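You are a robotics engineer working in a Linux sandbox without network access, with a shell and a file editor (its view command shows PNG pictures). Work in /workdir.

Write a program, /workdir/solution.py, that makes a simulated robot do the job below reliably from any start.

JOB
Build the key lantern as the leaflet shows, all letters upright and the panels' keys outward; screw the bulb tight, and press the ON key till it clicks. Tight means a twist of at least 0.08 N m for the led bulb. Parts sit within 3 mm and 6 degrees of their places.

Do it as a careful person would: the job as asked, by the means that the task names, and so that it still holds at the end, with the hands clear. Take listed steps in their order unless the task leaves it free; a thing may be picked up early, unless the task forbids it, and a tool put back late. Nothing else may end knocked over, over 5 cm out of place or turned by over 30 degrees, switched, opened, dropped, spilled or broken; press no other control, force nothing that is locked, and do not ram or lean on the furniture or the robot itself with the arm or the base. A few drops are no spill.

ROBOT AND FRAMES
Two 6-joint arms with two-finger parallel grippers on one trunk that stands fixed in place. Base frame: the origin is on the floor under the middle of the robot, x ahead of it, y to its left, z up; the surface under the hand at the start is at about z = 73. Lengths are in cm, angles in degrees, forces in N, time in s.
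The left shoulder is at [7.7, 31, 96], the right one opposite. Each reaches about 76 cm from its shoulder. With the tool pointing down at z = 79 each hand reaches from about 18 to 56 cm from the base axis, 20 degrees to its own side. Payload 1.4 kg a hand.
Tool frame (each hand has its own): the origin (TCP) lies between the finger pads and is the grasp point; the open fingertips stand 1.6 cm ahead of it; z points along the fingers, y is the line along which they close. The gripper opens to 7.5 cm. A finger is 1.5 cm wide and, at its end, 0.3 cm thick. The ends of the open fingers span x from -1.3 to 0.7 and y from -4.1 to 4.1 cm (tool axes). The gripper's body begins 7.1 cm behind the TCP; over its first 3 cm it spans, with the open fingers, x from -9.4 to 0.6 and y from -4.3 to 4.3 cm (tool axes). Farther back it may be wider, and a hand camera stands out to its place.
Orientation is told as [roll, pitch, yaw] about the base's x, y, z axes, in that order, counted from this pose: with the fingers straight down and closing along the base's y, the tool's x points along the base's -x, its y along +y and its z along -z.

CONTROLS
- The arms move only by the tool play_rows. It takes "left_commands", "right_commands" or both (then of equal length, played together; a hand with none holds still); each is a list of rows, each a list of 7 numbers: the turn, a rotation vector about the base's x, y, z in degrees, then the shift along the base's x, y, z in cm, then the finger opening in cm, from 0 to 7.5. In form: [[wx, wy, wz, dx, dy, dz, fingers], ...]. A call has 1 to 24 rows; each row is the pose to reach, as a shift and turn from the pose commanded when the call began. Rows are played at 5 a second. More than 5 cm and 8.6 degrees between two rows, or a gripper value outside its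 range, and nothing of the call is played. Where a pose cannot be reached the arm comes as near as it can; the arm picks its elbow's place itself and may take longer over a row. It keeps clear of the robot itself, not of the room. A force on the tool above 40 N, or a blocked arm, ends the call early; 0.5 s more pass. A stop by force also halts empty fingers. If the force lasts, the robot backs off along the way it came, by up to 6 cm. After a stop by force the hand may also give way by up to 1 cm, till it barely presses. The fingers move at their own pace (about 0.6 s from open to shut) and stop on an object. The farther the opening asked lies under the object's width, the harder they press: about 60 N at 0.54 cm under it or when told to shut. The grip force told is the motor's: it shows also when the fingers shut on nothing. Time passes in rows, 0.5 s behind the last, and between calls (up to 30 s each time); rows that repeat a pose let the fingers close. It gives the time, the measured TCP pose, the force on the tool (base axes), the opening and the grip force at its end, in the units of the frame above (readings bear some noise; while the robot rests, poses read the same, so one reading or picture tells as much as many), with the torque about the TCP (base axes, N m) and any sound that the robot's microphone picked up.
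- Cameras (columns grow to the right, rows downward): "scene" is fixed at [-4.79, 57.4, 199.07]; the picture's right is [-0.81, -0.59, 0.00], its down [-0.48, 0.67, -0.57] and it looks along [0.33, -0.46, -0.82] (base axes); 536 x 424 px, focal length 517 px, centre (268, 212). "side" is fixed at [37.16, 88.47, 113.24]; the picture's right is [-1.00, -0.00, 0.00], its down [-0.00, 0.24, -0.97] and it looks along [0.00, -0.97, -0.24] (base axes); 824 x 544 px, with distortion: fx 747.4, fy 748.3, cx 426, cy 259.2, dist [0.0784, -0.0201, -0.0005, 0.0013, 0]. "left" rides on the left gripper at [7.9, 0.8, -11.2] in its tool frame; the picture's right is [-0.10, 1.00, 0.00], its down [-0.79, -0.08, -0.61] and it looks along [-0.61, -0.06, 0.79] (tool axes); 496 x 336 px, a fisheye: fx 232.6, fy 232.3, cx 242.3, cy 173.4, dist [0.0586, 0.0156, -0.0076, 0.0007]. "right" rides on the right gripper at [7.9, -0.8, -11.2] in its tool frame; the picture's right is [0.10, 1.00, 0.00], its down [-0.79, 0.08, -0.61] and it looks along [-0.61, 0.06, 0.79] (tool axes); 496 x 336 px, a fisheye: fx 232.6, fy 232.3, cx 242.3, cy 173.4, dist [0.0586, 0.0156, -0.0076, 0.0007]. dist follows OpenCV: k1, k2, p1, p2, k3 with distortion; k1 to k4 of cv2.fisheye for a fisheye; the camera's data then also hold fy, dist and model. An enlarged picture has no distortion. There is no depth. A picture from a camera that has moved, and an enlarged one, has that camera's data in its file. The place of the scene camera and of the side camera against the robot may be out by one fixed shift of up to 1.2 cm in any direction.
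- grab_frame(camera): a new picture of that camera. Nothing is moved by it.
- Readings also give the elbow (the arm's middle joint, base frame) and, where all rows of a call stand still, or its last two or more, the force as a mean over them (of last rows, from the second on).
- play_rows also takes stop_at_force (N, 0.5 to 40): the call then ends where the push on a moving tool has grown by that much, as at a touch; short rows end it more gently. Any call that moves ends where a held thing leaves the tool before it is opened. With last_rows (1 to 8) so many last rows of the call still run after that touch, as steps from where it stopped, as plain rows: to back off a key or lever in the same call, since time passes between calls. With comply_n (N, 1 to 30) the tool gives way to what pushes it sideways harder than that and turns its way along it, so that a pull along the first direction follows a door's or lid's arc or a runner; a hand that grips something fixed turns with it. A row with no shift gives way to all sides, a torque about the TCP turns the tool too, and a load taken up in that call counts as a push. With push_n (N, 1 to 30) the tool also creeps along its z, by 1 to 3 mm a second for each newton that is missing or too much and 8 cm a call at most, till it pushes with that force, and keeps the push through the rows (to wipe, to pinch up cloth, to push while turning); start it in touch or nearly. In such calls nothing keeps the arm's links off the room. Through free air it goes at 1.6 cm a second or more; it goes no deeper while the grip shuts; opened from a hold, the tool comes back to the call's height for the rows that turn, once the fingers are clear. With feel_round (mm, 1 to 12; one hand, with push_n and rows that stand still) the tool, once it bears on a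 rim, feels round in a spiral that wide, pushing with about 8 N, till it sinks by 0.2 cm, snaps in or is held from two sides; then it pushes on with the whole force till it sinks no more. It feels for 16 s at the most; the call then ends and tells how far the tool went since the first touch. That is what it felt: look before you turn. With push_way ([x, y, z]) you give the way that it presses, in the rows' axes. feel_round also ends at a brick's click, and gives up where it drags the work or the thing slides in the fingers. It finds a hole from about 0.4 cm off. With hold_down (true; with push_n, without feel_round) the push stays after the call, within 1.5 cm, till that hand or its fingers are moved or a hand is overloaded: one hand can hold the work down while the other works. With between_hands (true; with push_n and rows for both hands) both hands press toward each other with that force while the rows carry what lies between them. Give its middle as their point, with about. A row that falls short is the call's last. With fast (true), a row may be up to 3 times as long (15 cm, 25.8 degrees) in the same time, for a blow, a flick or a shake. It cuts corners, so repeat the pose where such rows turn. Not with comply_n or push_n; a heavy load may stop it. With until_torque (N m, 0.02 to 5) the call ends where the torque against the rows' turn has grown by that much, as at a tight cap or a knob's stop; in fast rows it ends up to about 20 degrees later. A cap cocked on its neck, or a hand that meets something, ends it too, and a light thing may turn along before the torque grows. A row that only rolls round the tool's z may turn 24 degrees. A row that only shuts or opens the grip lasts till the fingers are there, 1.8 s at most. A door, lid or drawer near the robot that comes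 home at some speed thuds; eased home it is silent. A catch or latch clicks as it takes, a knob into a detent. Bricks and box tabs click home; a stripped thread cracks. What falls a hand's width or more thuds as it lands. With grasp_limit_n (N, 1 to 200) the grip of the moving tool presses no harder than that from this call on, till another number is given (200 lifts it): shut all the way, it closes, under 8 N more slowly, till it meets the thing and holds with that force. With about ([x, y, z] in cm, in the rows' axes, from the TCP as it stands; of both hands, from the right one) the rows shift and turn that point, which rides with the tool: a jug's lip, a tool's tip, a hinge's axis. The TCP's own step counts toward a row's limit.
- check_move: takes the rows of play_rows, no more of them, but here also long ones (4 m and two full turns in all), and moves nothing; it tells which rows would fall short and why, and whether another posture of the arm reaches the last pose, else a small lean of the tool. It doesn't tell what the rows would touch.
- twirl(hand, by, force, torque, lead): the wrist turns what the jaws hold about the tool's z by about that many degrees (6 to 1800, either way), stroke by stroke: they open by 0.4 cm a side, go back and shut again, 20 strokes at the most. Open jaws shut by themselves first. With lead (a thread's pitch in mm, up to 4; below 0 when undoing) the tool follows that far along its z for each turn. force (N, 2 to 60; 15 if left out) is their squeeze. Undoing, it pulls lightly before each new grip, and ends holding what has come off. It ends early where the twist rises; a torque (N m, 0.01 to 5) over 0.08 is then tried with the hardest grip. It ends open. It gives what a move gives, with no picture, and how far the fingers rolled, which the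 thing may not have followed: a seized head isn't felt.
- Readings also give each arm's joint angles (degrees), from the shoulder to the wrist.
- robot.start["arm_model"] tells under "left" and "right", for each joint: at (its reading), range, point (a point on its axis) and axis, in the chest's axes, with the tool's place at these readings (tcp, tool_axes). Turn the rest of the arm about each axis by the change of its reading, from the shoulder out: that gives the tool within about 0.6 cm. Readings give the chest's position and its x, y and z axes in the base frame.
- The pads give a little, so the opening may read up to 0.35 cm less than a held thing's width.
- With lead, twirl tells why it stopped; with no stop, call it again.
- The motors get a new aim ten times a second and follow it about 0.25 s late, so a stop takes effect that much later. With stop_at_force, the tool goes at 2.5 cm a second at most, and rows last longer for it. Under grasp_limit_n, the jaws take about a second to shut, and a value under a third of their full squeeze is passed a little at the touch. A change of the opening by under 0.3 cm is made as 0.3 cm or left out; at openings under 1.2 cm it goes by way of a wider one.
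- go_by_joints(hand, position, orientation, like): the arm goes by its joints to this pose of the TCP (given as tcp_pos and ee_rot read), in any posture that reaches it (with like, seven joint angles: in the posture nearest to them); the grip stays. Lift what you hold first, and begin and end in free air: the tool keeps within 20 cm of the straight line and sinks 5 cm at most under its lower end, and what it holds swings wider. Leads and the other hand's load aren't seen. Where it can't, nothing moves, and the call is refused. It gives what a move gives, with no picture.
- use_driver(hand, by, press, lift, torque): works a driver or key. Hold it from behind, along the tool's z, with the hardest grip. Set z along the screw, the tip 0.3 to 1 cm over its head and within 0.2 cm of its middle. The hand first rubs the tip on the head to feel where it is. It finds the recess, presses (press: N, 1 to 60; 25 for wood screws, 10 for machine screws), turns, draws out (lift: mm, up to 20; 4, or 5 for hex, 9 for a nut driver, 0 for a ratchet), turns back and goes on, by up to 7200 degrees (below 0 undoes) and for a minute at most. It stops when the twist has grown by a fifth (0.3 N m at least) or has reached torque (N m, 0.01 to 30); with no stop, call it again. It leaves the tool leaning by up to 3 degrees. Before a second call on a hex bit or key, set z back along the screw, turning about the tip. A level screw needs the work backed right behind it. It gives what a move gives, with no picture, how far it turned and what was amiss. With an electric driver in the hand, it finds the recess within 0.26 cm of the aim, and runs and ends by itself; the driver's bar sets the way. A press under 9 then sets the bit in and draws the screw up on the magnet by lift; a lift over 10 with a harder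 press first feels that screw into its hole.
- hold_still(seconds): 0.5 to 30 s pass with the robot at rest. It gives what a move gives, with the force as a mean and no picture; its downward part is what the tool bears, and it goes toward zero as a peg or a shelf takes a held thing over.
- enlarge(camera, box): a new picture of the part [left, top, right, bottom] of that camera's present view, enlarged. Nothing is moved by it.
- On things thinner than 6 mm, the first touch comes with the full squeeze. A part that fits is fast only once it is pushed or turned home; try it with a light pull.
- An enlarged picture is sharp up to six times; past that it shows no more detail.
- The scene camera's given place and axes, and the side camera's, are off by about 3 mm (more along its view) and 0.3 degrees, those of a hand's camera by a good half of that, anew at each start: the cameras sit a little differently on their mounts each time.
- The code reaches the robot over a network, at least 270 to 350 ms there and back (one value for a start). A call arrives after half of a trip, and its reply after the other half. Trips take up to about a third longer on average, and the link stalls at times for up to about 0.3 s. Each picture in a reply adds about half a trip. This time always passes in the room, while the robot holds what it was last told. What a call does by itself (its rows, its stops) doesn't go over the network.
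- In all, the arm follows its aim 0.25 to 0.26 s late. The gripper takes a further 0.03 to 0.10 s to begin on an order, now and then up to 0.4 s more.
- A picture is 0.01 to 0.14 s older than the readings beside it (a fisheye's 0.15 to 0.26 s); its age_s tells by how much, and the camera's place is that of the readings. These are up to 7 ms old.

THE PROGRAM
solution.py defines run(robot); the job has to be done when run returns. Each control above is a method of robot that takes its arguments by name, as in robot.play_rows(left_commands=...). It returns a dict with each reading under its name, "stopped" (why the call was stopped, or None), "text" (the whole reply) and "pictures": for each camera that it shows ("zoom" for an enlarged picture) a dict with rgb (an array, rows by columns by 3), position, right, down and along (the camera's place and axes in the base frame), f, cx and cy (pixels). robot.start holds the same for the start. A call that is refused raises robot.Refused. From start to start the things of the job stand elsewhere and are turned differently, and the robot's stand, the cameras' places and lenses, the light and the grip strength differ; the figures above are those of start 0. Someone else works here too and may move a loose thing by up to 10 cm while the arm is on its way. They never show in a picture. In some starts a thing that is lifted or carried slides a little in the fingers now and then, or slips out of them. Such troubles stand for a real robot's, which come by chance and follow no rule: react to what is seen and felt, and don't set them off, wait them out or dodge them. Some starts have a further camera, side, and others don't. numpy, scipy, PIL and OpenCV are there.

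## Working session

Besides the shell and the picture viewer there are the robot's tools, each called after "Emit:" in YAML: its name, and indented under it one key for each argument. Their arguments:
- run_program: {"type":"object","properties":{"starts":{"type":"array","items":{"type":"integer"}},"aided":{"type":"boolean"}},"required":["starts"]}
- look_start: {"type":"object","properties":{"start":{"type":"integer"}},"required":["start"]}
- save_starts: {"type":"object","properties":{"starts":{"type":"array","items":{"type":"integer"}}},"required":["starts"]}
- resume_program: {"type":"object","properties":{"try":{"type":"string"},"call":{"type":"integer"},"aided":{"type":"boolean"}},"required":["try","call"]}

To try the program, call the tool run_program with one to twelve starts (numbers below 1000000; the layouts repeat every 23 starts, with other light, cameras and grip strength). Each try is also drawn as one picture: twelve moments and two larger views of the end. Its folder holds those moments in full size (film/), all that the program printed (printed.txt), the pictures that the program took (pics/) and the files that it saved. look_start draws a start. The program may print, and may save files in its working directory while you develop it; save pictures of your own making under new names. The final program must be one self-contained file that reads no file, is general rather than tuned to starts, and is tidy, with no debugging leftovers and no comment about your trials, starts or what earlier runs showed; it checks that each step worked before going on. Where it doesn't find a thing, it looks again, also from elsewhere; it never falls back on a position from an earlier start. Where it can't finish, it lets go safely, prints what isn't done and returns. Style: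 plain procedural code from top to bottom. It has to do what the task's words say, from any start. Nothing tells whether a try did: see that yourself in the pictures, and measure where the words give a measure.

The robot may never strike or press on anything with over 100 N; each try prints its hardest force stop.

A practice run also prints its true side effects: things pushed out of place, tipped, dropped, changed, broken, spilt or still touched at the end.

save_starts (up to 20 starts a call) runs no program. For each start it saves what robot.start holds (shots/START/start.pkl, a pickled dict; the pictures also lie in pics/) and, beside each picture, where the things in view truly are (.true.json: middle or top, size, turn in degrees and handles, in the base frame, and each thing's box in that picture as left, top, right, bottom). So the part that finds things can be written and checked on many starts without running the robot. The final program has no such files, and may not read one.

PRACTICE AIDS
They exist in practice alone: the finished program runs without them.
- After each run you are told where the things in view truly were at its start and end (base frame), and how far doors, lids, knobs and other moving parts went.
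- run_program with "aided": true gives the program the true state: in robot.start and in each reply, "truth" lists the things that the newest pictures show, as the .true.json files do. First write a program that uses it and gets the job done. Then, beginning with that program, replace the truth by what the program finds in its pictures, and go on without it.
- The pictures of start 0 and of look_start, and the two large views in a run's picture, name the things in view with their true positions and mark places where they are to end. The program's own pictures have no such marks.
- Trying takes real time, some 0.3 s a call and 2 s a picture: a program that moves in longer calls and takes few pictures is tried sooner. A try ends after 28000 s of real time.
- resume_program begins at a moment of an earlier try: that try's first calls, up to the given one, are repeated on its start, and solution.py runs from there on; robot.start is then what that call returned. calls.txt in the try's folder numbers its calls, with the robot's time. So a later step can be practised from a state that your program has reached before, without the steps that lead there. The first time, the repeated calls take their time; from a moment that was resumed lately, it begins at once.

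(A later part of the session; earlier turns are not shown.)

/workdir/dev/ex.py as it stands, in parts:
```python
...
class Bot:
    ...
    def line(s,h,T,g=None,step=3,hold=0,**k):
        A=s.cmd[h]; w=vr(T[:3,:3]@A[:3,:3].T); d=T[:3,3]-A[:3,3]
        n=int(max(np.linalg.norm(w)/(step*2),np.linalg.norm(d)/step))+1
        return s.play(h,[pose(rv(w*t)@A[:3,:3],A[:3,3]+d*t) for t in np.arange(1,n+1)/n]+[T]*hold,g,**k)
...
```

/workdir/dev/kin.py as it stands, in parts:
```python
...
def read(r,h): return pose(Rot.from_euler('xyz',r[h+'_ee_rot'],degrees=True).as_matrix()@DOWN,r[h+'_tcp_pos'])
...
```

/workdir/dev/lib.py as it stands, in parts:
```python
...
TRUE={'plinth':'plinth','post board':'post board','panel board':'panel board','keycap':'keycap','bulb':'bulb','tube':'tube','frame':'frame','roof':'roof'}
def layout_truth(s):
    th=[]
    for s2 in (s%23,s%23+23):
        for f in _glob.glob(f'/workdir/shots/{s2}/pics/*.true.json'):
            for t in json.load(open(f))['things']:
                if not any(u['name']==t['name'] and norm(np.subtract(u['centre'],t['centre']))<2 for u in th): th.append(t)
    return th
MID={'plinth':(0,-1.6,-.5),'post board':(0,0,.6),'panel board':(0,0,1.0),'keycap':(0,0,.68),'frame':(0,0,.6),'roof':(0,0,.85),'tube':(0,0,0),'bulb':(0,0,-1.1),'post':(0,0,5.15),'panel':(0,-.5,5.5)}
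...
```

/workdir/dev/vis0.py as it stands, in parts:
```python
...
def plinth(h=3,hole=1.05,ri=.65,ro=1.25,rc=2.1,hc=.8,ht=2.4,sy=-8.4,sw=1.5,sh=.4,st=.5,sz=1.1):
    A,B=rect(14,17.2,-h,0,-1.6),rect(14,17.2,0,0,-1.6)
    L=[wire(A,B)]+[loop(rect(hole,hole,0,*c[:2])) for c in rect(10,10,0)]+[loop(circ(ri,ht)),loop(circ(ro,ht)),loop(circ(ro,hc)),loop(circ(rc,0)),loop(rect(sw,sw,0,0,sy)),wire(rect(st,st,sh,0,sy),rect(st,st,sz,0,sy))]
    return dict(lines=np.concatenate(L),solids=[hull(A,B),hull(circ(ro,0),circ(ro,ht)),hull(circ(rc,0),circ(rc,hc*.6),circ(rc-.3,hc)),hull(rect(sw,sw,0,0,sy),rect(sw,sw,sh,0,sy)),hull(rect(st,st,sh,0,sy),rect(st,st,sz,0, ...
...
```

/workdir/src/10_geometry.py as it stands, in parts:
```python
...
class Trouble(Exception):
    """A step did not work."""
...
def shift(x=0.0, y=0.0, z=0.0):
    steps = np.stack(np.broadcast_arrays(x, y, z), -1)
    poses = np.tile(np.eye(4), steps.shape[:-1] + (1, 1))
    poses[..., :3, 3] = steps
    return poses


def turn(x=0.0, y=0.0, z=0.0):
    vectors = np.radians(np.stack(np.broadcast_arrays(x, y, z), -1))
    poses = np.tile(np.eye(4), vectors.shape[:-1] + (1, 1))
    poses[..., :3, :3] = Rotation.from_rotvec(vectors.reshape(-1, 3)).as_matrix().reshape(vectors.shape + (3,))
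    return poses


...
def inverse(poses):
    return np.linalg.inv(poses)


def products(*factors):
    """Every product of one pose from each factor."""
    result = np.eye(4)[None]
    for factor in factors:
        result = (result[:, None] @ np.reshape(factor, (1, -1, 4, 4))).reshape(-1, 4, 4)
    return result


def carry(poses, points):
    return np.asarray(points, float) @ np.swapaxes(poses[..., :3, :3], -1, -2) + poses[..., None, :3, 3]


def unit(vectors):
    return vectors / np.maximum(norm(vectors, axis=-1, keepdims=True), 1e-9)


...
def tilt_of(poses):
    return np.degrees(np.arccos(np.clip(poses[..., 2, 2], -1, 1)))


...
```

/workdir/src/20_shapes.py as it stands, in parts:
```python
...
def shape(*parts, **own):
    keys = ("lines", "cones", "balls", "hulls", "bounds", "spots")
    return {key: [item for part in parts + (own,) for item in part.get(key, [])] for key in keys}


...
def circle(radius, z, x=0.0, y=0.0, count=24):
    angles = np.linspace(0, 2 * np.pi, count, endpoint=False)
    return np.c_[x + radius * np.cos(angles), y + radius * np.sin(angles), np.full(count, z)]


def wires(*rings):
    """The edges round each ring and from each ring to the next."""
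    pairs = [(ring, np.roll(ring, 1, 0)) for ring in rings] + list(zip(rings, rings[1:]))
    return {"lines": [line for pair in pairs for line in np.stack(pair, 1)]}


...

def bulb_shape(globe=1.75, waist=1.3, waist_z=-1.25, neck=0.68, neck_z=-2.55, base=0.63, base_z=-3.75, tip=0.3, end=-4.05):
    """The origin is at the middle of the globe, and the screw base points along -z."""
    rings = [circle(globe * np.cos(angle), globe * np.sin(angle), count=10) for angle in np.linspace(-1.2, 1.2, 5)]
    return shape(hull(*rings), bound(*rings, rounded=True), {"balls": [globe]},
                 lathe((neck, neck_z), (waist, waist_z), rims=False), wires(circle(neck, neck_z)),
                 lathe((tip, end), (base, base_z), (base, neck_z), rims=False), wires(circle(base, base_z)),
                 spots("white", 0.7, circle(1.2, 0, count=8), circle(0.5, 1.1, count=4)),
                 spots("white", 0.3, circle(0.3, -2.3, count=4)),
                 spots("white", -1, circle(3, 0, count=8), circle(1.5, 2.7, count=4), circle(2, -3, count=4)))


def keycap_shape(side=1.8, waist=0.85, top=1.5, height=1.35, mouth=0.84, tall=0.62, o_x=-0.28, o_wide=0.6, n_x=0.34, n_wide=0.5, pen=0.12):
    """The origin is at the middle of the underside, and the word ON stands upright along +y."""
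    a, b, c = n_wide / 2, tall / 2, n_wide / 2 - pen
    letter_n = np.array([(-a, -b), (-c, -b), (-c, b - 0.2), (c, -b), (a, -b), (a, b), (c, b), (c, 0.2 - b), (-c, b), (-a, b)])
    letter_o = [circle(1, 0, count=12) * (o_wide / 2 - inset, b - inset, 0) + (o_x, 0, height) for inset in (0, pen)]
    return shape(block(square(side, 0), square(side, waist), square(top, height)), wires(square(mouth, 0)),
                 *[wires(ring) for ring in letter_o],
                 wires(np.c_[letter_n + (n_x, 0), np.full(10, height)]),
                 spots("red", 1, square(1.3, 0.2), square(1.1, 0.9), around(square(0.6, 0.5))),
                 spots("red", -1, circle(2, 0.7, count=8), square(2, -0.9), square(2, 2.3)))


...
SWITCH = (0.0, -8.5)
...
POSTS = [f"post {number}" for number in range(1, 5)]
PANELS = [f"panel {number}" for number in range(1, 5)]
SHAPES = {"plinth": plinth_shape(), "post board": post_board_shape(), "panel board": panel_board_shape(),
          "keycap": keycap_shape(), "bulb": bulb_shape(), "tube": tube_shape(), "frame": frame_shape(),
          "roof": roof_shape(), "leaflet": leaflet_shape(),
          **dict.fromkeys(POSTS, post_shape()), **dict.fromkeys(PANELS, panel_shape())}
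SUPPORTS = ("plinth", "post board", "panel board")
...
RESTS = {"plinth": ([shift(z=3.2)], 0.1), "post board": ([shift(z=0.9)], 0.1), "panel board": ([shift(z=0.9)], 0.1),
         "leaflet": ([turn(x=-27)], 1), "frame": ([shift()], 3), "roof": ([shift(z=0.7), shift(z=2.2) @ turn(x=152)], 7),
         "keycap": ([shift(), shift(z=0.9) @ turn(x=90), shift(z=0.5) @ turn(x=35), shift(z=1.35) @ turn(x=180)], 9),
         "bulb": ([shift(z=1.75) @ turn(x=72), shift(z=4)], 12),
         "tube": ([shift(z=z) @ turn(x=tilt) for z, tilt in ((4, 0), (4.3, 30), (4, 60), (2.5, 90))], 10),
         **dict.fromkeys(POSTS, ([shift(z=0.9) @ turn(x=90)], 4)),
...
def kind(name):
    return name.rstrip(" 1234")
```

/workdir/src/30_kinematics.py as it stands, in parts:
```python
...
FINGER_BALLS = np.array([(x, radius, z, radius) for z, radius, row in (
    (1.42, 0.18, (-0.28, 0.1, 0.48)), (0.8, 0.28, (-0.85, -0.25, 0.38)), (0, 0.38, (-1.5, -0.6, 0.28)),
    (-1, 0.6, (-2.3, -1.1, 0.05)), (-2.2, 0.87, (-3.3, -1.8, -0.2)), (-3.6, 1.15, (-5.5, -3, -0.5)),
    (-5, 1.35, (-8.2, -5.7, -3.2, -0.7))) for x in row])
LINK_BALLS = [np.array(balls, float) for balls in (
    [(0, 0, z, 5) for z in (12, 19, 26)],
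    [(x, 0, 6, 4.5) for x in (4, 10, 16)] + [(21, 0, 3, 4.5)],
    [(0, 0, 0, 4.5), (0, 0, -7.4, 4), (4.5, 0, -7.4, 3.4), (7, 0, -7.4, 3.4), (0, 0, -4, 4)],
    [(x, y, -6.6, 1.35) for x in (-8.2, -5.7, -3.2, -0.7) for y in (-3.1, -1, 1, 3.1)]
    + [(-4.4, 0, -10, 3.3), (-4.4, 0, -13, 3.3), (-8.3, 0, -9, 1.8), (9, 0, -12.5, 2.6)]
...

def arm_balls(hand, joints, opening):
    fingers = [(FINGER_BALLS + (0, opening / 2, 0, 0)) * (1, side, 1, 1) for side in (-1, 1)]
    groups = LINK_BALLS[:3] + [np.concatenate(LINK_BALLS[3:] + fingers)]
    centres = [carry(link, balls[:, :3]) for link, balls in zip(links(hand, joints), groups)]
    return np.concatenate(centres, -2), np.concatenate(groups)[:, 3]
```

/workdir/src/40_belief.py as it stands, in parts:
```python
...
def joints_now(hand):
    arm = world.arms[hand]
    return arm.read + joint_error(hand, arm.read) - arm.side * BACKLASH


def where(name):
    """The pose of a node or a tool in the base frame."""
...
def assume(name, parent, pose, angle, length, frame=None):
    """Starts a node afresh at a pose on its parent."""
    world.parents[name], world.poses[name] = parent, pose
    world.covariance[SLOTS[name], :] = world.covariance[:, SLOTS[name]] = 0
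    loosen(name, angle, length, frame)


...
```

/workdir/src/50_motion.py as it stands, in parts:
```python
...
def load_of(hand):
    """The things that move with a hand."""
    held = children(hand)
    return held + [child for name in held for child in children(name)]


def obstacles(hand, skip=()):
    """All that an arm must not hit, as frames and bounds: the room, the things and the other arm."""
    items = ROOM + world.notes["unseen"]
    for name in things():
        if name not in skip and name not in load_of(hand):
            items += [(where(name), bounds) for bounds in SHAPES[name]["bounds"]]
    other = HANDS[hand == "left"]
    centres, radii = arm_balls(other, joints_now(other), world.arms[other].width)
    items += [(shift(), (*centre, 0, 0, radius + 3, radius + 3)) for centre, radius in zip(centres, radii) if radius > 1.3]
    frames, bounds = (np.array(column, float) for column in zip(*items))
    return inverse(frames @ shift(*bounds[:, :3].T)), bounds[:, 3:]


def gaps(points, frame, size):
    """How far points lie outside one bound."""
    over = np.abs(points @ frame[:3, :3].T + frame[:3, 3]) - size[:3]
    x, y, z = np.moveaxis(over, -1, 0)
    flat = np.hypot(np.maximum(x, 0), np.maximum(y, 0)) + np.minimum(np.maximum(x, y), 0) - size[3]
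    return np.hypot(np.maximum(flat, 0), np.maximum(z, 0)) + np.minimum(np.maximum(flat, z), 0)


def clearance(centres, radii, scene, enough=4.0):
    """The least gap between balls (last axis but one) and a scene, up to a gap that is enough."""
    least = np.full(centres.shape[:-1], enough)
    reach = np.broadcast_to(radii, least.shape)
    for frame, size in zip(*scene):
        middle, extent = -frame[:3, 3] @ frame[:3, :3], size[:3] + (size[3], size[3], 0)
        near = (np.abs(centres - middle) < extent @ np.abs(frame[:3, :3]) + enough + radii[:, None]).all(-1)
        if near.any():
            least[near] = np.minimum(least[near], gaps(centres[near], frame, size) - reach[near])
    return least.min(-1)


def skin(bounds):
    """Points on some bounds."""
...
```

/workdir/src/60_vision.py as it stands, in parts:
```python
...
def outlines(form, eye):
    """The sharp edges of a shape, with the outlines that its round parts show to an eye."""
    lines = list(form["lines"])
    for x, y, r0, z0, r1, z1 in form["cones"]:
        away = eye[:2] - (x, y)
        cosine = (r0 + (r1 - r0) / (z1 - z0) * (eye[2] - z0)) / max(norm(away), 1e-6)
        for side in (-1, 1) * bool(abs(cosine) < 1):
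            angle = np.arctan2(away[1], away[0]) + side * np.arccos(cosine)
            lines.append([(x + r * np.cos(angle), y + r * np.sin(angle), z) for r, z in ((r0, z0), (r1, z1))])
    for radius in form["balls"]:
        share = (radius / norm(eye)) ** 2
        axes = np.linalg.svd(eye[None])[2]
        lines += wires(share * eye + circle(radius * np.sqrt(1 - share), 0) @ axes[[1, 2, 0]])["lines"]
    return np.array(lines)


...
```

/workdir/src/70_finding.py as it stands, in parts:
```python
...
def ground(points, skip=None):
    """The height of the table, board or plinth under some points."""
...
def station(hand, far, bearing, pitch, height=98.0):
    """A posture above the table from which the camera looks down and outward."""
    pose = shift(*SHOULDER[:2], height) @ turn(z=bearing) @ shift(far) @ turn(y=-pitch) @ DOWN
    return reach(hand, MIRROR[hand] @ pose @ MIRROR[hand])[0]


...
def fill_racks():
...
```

View /workdir/m.png

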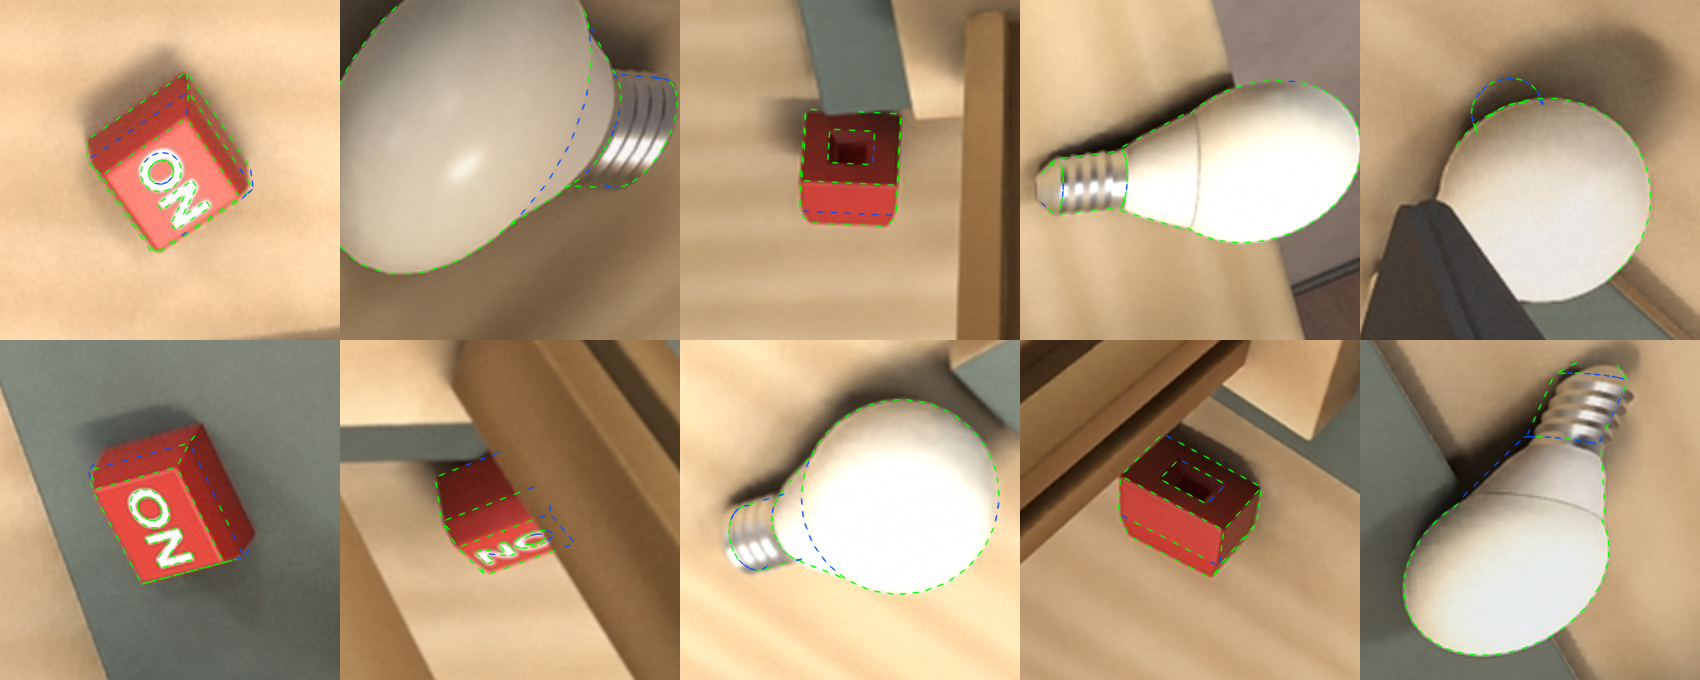

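```bash
cd /workdir && python - <<'E'
p='src/20_shapes.py'; s=open(p).read()
s=s.replace("waist=0.85, top=1.5, height=1.35, mouth=0.84, tall=0.62, o_x=-0.28, o_wide=0.6, n_x=0.34, n_wide=0.5, pen=0.12","waist=0.9, top=1.51, height=1.35, mouth=0.87, tall=0.65, o_x=-0.295, o_wide=0.62,\n                 n_x=0.35, n_wide=0.525, pen=0.13")
s=s.replace("neck=0.68, neck_z=-2.55, base=0.63, base_z=-3.75","neck=0.72, neck_z=-2.48, base=0.66, base_z=-3.73")
open(p,'w').write(s)
p='src/60_vision.py'; s=open(p).read()
s=s.replace('''        lines += wires(share * eye + circle(radius * np.sqrt(1 - share), 0) @ axes[[1, 2, 0]])["lines"]''','''        ring = share * eye + circle(radius * np.sqrt(1 - share), 0, count=36) @ axes[[1, 2, 0]]
        lines += [line for line in wires(ring)["lines"] if line[:, 2].min() > -0.65 * radius]''')
open(p,'w').write(s)
p='src/30_kinematics.py'; s=open(p).read()
s=s.replace('''def arm_balls(hand, joints, opening):
    fingers = [(FINGER_BALLS + (0, opening / 2, 0, 0)) * (1, side, 1, 1) for side in (-1, 1)]
    groups = LINK_BALLS[:3] + [np.concatenate(LINK_BALLS[3:] + fingers)]
''','''def hand_balls(opening):
    return np.concatenate(LINK_BALLS[3:] + [(FINGER_BALLS + (0, opening / 2, 0, 0)) * (1, side, 1, 1) for side in (-1, 1)])


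def arm_balls(hand, joints, opening):
    groups = LINK_BALLS[:3] + [hand_balls(opening)]
''')
open(p,'w').write(s)
p='src/50_motion.py'; s=open(p).read()
s=s.replace('''    frames, bounds = (np.array(column, float) for column in zip(*items))
    return inverse(frames @ shift(*bounds[:, :3].T)), bounds[:, 3:]
''','''    return scene_of(items)


def scene_of(items):
    frames, bounds = (np.array(column, float) for column in zip(*items))
    return inverse(frames @ shift(*bounds[:, :3].T)), bounds[:, 3:]
''')
s=s.replace('''def obstacles(hand, skip=()):
    """All that an arm must not hit, as frames and bounds: the room, the things and the other arm."""''','''def obstacles(hand, skip=()):
    """All that an arm must not hit: the room, the things and the other arm (with no hand given, neither arm)."""''')
s=s.replace('''        if name not in skip and name not in load_of(hand):
            items += [(where(name), bounds) for bounds in SHAPES[name]["bounds"]]
    other = HANDS[hand == "left"]
    centres, radii = arm_balls(other, joints_now(other), world.arms[other].width)
    items += [(shift(), (*centre, 0, 0, radius + 3, radius + 3)) for centre, radius in zip(centres, radii) if radius > 1.3]
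''','''        if name not in skip and not (hand and name in load_of(hand)):
            items += [(where(name), bounds) for bounds in SHAPES[name]["bounds"]]
    if hand:
        other = HANDS[hand == "left"]
        centres, radii = arm_balls(other, joints_now(other), world.arms[other].width)
        items += [(shift(), (*centre, 0, 0, radius + 3, radius + 3)) for centre, radius in zip(centres, radii) if radius > 1.3]
''')
s=s.replace('''    least = np.full(centres.shape[:-1], enough)
    reach = np.broadcast_to(radii, least.shape)
    for frame, size in zip(*scene):
        middle, extent = -frame[:3, 3] @ frame[:3, :3], size[:3] + (size[3], size[3], 0)
        near = (np.abs(centres - middle) < extent @ np.abs(frame[:3, :3]) + enough + radii[:, None]).all(-1)
        if near.any():
            least[near] = np.minimum(least[near], gaps(centres[near], frame, size) - reach[near])
    return least.min(-1)
''','''    shape, centres = centres.shape[:-1], centres.reshape(-1, 3)
    least, radii = np.full(len(centres), enough), np.broadcast_to(radii, shape).ravel()
    lowest = centres[:, 2] - radii - enough
    for frame, size in zip(*scene):
        middle = -frame[:3, 3] @ frame[:3, :3]
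        extent = (size[:3] + (size[3], size[3], 0)) @ np.abs(frame[:3, :3])
        near = np.flatnonzero(lowest < middle[2] + extent[2])
        for axis in (1, 0):
            near = near[np.abs(centres[near, axis] - middle[axis]) < extent[axis] + enough + radii[near]]
        least[near] = np.minimum(least[near], gaps(centres[near], frame, size) - radii[near])
    return least.reshape(shape).min(-1)
''')
open(p,'w').write(s)
E
cat > src/80_planning.py <<'E'

# ---------------------------------------------------------------- choosing grips and places

def pinches(name, width, points, spins, tilts, depths, gaps=(0.8,), force=40):
    """Tool poses on a thing. Its points lie at a depth along the fingers, which tilt about their closing line."""
    poses = products(points, turn(z=spins), turn(y=-np.asarray(tilts)), DOWN, shift(z=-np.asarray(depths)))
    costs = np.resize(6 * (np.asarray(depths) - depths[0]), len(poses))
    balls = hand_balls(width + 0.3)
    free = clearance(carry(poses, balls[:, :3]), balls[:, 3], scene_of([(shift(), item) for item in SHAPES[name]["bounds"]])) > 0.1
    return SimpleNamespace(width=width, force=force, poses=np.concatenate([poses[free]] * len(gaps)),
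                           openings=np.repeat(width + 2 * np.array(gaps), free.sum()),
                           costs=np.concatenate([costs[free] + 30 * (gaps[0] - gap) for gap in gaps]))


FLIPS = turn(x=[0, 180])
GRIPS = {
    "plinth": pinches("plinth", 2.6, shift(z=1.55), range(0, 360, 20), (0, 10, 20), (1.1,), force=200),
    "keycap": pinches("keycap", 1.8, shift(z=(0.6, 0.8)), range(0, 360, 90), range(-80, 100, 10), (1.1, 1.35), (0.7, 0.35)),
    "bulb": pinches("bulb", 3.5, shift(), range(0, 360, 30), range(-90, 110, 10), (0.4,), (0.9, 0.45), 20),
    "tube": pinches("tube", 5.0, products(FLIPS, shift(z=(2.6, 1))), range(0, 360, 30), range(-30, 100, 12), (0,), (1.1, 0.5), 25),
    "post": pinches("post 1", 1.8, shift(z=(9.7, 8.9)), range(0, 360, 90), range(-30, 95, 6), (0.3, 1.0)),
    "panel": pinches("panel 1", 0.41, shift((-2.4, -1.2, 0, 1.2, 2.4), 0, 9.9), (0, 180), range(-30, 71, 5), (0.6, 1.1)),
    "frame": pinches("frame", 2.7, products(QUARTERS, shift((-1.5, 0, 1.5), 4.95, 0.7)), (0, 180), range(-14, 50, 7), (1.15, 1.4)),
    "roof": pinches("roof", 1.8, shift(z=2.05), range(0, 360, 15), range(-16, 50, 8), (0.8, 1.1))}

# How far a thing is lifted out of its rack or off a top, and from how high it is lowered into its place.
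RISES = {"plinth": (2.5, 2.5), "keycap": (2.5, 2.5), "bulb": (3.5, 3.5), "tube": (4, 8), "post": (3.2, 3.2),
         "panel": (3.8, 12.8), "frame": (2.5, 2.5), "roof": (2.5, 2.5)}

# Where the parts sit on the plinth.
SEATS = {"keycap": shift(*SWITCH, 0.5)[None], "bulb": products(shift(z=5.3), turn(z=range(0, 360, 15))),
         "tube": products(shift(z=4), turn(z=range(0, 360, 15)), FLIPS), "post": products(QUARTERS, shift(-5, -5)),
         "panel": products(QUARTERS, shift(y=-5)), "frame": products(shift(z=11.2), QUARTERS),
         "roof": products(shift(z=12.4), QUARTERS)}


def efforts(hand, grips, poses, rise, scene=None, wanted=True):
    """For each pose of a thing and each grip, how hard it is for an arm to be there and a rise above."""
    tools = poses[:, None] @ grips.poses
    (low, margin), (high, other) = reach(hand, tools), reach(hand, shift(z=rise) @ tools)
    margin = np.minimum(margin, other)
    possible = (margin > 2) & (np.abs(tools[..., 2, 1]) < 0.4) & wanted
    costs = np.where(possible, 50 * np.exp(-np.abs(margin) / 7) + 0.15 * tilt_of(tools @ DOWN) + grips.costs / 2, np.inf)
    for opening in np.unique(grips.openings) if scene else ():
        for joints in (low, high):
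            chosen = np.isfinite(costs) & (grips.openings == opening)
            if chosen.any():
                centres, radii = arm_balls(hand, joints[chosen], opening)
                room = clearance(centres, radii * 1.12, scene, 1.5)
                costs[chosen] += np.where(room > 0.05, 25 * np.exp(-np.abs(room) / 0.4), np.inf)
    return costs


def both_efforts(name, poses, rise, scene=None, wanted=(True, True)):
    """Efforts by pose, hand and grip."""
    return np.stack([efforts(hand, GRIPS[kind(name)], poses, rise, scene, mask) for hand, mask in zip(HANDS, wanted)], 1)


def on_table(points):
    """Whether points lie among the boards and the plinth, where the table is sure to be."""
    corners = [carry(where(name), skin(SHAPES[name]["bounds"][:1]))[:, :2] for name in SUPPORTS]
    planes = ConvexHull(np.concatenate(corners)).equations
    return (points[..., :2] @ planes[:, :2].T + planes[:, 2] < 0).all(-1)


def free_places(name, poses, gap):
    """Sets resting poses down on what is under them, and tells which are level there and clear of all else."""
    points = carry(poses, skin(SHAPES[name]["bounds"]))
    heights = ground(points + unit(points - points.mean(1, keepdims=True)) * 0.7, name)
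    poses = shift(z=heights.max(1)) @ poses
    points[..., 2] += heights.max(1, keepdims=True) + gap + 0.1
    roomy = clearance(points, 0.0, obstacles(None, [name])) > gap
    return poses, roomy & (np.ptp(heights, axis=1) == 0) & (heights.max(1) < TABLE + 2) & on_table(points).all(1)


def stopovers(name, count=70):
    """Poses in which a thing can be let go on its way, and those into which it then settles."""
    rests = [rest for rest in RESTS[name][0][:2 if name == "keycap" else 1]] + ([RESTS[name][0][-1]] if name == "tube" else [])
    rests = np.array(rests)[random.integers(len(rests), size=3000)] @ (QUARTERS if name == "keycap" else QUARTERS[:1] )[random.integers(4 if name == "keycap" else 1, size=3000)]
    x, y, yaw = random.uniform((30, -45, 0), (56, 40, 360), (3000, 3)).T
    settled, free = free_places(name, shift(x, y) @ turn(z=yaw) @ rests, 2.0)
    settled = settled[free][:count]
    leans = random.choice((-18, 0, 18), len(settled)) * (name in ("keycap", "tube")) * (tilt_of(settled) < 5)
    poses, points = settled @ turn(x=leans), skin(SHAPES[name]["bounds"])
    poses[:, 2, 3] += carry(settled, points)[..., 2].min(1) - carry(poses, points)[..., 2].min(1)
    return poses, settled


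def plan(name, goals, rise, extra=0.0):
    """The next move of a thing: hand, grip and goal (its index, or None for a stopover), pose, and whole cost."""
    scene, lift = obstacles(None, [name]), RISES[kind(name)][0]
    start = both_efforts(name, where(name)[None], lift, scene)[0]
    if not np.isfinite(start).any():
        raise Trouble(f"no hand can grip the {name}")
    direct = start + both_efforts(name, goals, rise, scene, np.isfinite(start)) + np.reshape(extra, (-1, 1, 1))
    goal, hand, grip = np.unravel_index(direct.argmin(), direct.shape)
    best = SimpleNamespace(hand=HANDS[hand], grip=grip, goal=goal, pose=goals[goal], cost=direct.min())
    if best.cost > 75:
        poses, settled = stopovers(name)
        leave, take = both_efforts(name, poses, lift, scene), both_efforts(name, settled, lift, scene)
        finish = (both_efforts(name, goals, rise, scene) + np.reshape(extra, (-1, 1, 1))).min(0)
        remaining = (take + finish).min((1, 2), initial=np.inf)
        remaining = np.minimum(remaining, (take + (leave + 60 + remaining[:, None, None]).min(0)).min((1, 2)))
        detour = start + leave + 30 + remaining[:, None, None]
        stop, hand, grip = np.unravel_index(detour.argmin(), detour.shape)
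        if detour.min() < best.cost:
            best = SimpleNamespace(hand=HANDS[hand], grip=grip, goal=None, pose=poses[stop], cost=detour.min(), settled=settled[stop])
    if not np.isfinite(best.cost):
        raise Trouble(f"no way to bring the {name} to its place")
    return best
E
cat > dev/p1.py <<'E'
from lib import *
import lib
lib.report=lambda *a:None
def offline(s,seed=0):
    """a world from a layout's truth, without a robot"""
    rs=np.random.default_rng(seed+s); th=layout_truth(s); g=lambda n:[t for t in th if n in t['name']]
    world.poses.clear(); world.parents.clear(); world.covariance=np.zeros((SIZE,SIZE)); world.notes.clear(); world.notes.update(taken=set(),unseen=[]); world.placed={}
    for h in HANDS:
        world.errors[h]=np.zeros((3,6)); world.errors[h][0]=rs.normal(size=6)*(.5,1,1,2,2,2)
        world.arms[h]=SimpleNamespace(read=np.zeros(6),side=np.zeros(6),width=7.5); world.arms[h].read=station(h,24,50,12,100); assume(CAMERAS[h],h,shift(7.9,.8,-11.2)@turn(y=-37.6)@turn(z=90),.1,.1)
    for n in TRUE:
        if not g(n):
            t=g('cream')[0]; ts=g('key panel'); c=np.mean([t['centre'] for t in ts],0); P=shift(c[0],c[1],73.9)@turn(z=t['yaw'])@shift(5,.65); assume(n,None,P,.1,.1); continue
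        t=g(n)[0]; own=np.array(MID[n]); a=t['yaw']
        P=shift(*t['centre'])@turn(z=a if t['tilt']<1 else rs.uniform(0,360))@turn(x=t['tilt'])@(QUARTERS[rs.integers(4)] if n=='keycap' and t['tilt']>1 else np.eye(4))@shift(*-own)
        assume(n,None,P,.1,.1)
        if n in('bulb','tube','keycap','roof','frame'):
            world.poses[n][2,3]+=max(0,73-carry(P,skin(SHAPES[n]['bounds']))[:,2].min()-(.4 if n=='bulb' else 0))
    fill_racks(); assume('leaflet',None,shift(max(66,g('plinth')[0]['centre'][0]+19),-5,73)@turn(z=-87)@turn(x=-27),1,1)
if __name__=='__main__':
  print({k:len(g.poses) for k,g in GRIPS.items()})
  for s in range(23):
    offline(s); line=''
    for n in ('plinth','keycap','bulb','tube',*POSTS,*PANELS,'frame','roof'):
        t=time.time(); c=both_efforts(n,where(n)[None],RISES[kind(n)][0],obstacles(None,[n]))[0]
        line+=' %s %s'%(n[:2]+n[-1]*(n!=kind(n)),'/'.join('%2.0f'%min(x,99) for x in c.min(1)))
    print('%2d'%s,line)
E
cd dev && time python p1.py
```

```text
{'plinth': 54, 'keycap': 576, 'bulb': 480, 'tube': 1056, 'post': 336, 'panel': 420, 'frame': 472, 'roof': 432}
 0  pl 99/ 2 ke 99/41 bu  9/11 tu  8/ 9 po1 99/ 7 po2 99/ 7 po3 99/ 8 po4 99/ 8 pa1  2/ 9 pa2  2/10 pa3  4/13 pa4 16/99 fr 99/ 9 ro 99/ 2
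 1  pl 99/ 3 ke 99/ 8 bu  8/99 tu 11/11 po1 99/ 7 po2 99/ 7 po3 99/ 8 po4 99/ 9 pa1  2/12 pa2  3/29 pa3  8/99 pa4 99/99 fr 99/ 3 ro 99/ 2
 2  pl  5/ 3 ke 99/99 bu 11/99 tu  5/23 po1 31/ 5 po2 99/ 4 po3 99/ 4 po4 99/ 5 pa1  2/12 pa2  2/17 pa3  3/99 pa4  7/99 fr 27/ 9 ro 44/ 2
 3  pl 20/ 2 ke 99/99 bu 31/99 tu  3/ 8 po1 99/ 5 po2 99/ 6 po3 99/ 6 po4 99/ 7 pa1  2/ 8 pa2  2/10 pa3  3/12 pa4  7/31 fr 99/ 5 ro 99/ 1
 4  pl  6/11 ke 99/39 bu 99/99 tu  4/53 po1 31/ 5 po2 99/ 4 po3 99/ 4 po4 99/ 5 pa1  2/12 pa2  2/19 pa3  2/99 pa4  4/99 fr  7/ 3 ro 99/ 1
 5  pl 99/ 4 ke 99/13 bu  9/10 tu 99/99 po1 99/ 6 po2 99/ 6 po3 99/ 7 po4 99/ 7 pa1  2/10 pa2  2/11 pa3  4/14 pa4 29/99 fr 99/ 9 ro 99/ 1
 6  pl 99/ 3 ke 99/14 bu 11/15 tu 99/99 po1 99/ 8 po2 99/ 7 po3 99/ 8 po4 99/ 8 pa1  2/12 pa2  3/24 pa3  6/99 pa4 99/99 fr 99/ 9 ro 99/ 1
 7  pl 40/ 4 ke 99/99 bu 99/99 tu  3/ 9 po1 99/ 5 po2 99/ 5 po3 99/ 4 po4 99/ 5 pa1  2/19 pa2  2/99 pa3  3/99 pa4  7/99 fr 31/ 9 ro 99/ 1
 8  pl 23/ 2 ke 99/ 8 bu 10/99 tu  8/99 po1 99/ 7 po2 99/ 7 po3 99/ 7 po4 99/ 7 pa1  2/12 pa2  3/25 pa3  5/99 pa4 27/99 fr 35/ 9 ro 99/ 1
 9  pl 99/ 1 ke 99/49 bu 99/56 tu  6/ 6 po1 99/ 4 po2 99/ 4 po3 99/ 5 po4 99/ 5 pa1  2/ 5 pa2  2/ 6 pa3  2/ 7 pa4  4/ 9 fr 99/ 9 ro 99/ 1
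10  pl 20/ 2 ke 99/99 bu  9/36 tu  7/10 po1 99/ 7 po2 99/ 7 po3 99/ 7 po4 99/ 8 pa1  2/11 pa2  2/12 pa3  5/26 pa4 99/99 fr 99/ 2 ro 99/ 2
11  pl 33/ 2 ke 99/12 bu 99/99 tu  6/10 po1 99/ 6 po2 99/ 7 po3 99/ 7 po4 99/ 8 pa1  2/11 pa2  3/13 pa3 12/37 pa4 99/99 fr 32/ 3 ro 99/ 1
12  pl 38/ 3 ke 99/19 bu 99/99 tu  2/ 9 po1 99/ 4 po2 99/ 4 po3 99/ 5 po4 99/ 5 pa1  2/10 pa2  2/12 pa3  2/17 pa4  5/99 fr 13/ 4 ro 99/ 1
13  pl 21/ 2 ke 99/99 bu 99/99 tu  5/13 po1 99/ 6 po2 99/ 7 po3 99/ 8 po4 99/ 9 pa1  2/10 pa2  2/12 pa3  4/24 pa4 25/99 fr 99/ 6 ro 99/ 3
14  pl  5/ 4 ke 99/99 bu 11/15 tu  2/ 8 po1 31/ 5 po2 99/ 5 po3 99/ 5 po4 99/ 5 pa1  2/10 pa2  2/12 pa3  3/20 pa4  8/99 fr 16/ 8 ro 99/ 2
15  pl 99/ 2 ke 99/21 bu  9/12 tu 99/99 po1 99/ 6 po2 99/ 6 po3 99/ 7 po4 99/ 7 pa1  2/ 8 pa2  2/ 9 pa3  3/11 pa4  8/13 fr 99/ 2 ro 99/ 2
16  pl 33/ 3 ke 99/44 bu 13/99 tu  2/ 8 po1 99/ 5 po2 99/ 4 po3 99/ 5 po4 99/ 5 pa1  2/11 pa2  2/12 pa3  2/20 pa4  4/99 fr 10/ 2 ro 99/ 2
17  pl 13/ 4 ke 99/99 bu  9/19 tu  4/12 po1 29/ 5 po2 99/ 5 po3 99/ 5 po4 99/ 6 pa1  2/13 pa2  2/12 pa3  3/16 pa4  5/38 fr 23/ 9 ro 99/ 2
18  pl  4/ 7 ke 99/15 bu  8/13 tu  2/13 po1 13/ 5 po2 34/ 4 po3 99/ 4 po4 99/ 3 pa1  2/99 pa2  3/99 pa3  4/99 pa4  8/99 fr 19/ 9 ro 99/ 1
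19  pl 99/ 2 ke 99/99 bu 99/99 tu  8/ 8 po1 99/ 5 po2 99/ 5 po3 99/ 6 po4 99/ 7 pa1  2/ 7 pa2  2/ 8 pa3  3/10 pa4  5/15 fr 99/ 3 ro 99/ 2
20  pl  8/20 ke 99/ 8 bu 99/99 tu  5/37 po1 99/ 6 po2 99/ 6 po3 99/ 6 po4 99/ 7 pa1  2/99 pa2  2/99 pa3  4/99 pa4 32/99 fr 11/ 2 ro 99/ 1
21  pl  2/ 5 ke 99/ 8 bu  9/99 tu  2/ 8 po1 13/ 4 po2 70/ 4 po3 99/ 4 po4 99/ 4 pa1  2/15 pa2  2/18 pa3  2/25 pa4  2/99 fr  8/ 2 ro 99/ 1
22  pl 99/ 3 ke 99/15 bu 99/99 tu  8/11 po1 99/ 7 po2 99/ 7 po3 99/ 7 po4 99/ 8 pa1  2/12 pa2  3/16 pa3  9/99 pa4 99/99 fr 99/ 9 ro 99/ 1
real	0m3.872s
user	0m3.825s
sys	0m0.171s
```

```bash
cd /workdir; wc -l src/*.py dev/*.py; ls runs | tail -5
```

```text
    96 src/10_geometry.py
   212 src/20_shapes.py
    84 src/30_kinematics.py
   134 src/40_belief.py
   256 src/50_motion.py
   232 src/60_vision.py
   182 src/70_finding.py
   110 src/80_planning.py
    39 dev/a1.py
    23 dev/a2.py
    18 dev/a3.py
    23 dev/a4.py
    24 dev/a5.py
    15 dev/a6.py
     7 dev/a7.py
    20 dev/a8.py
    36 dev/a9.py
    43 dev/b1.py
    33 dev/b2.py
    15 dev/b3.py
    41 dev/dims.py
    46 dev/ex.py
    48 dev/feas.py
    11 dev/feas2.py
    16 dev/feas3.py
    45 dev/kin.py
    55 dev/lib.py
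    12 dev/mont.py
    27 dev/p1.py
     7 dev/v.py
    77 dev/vis0.py
     9 dev/w.py
  1996 total
020_start47
020_start48
020_start51
020_start53
020_start60
```

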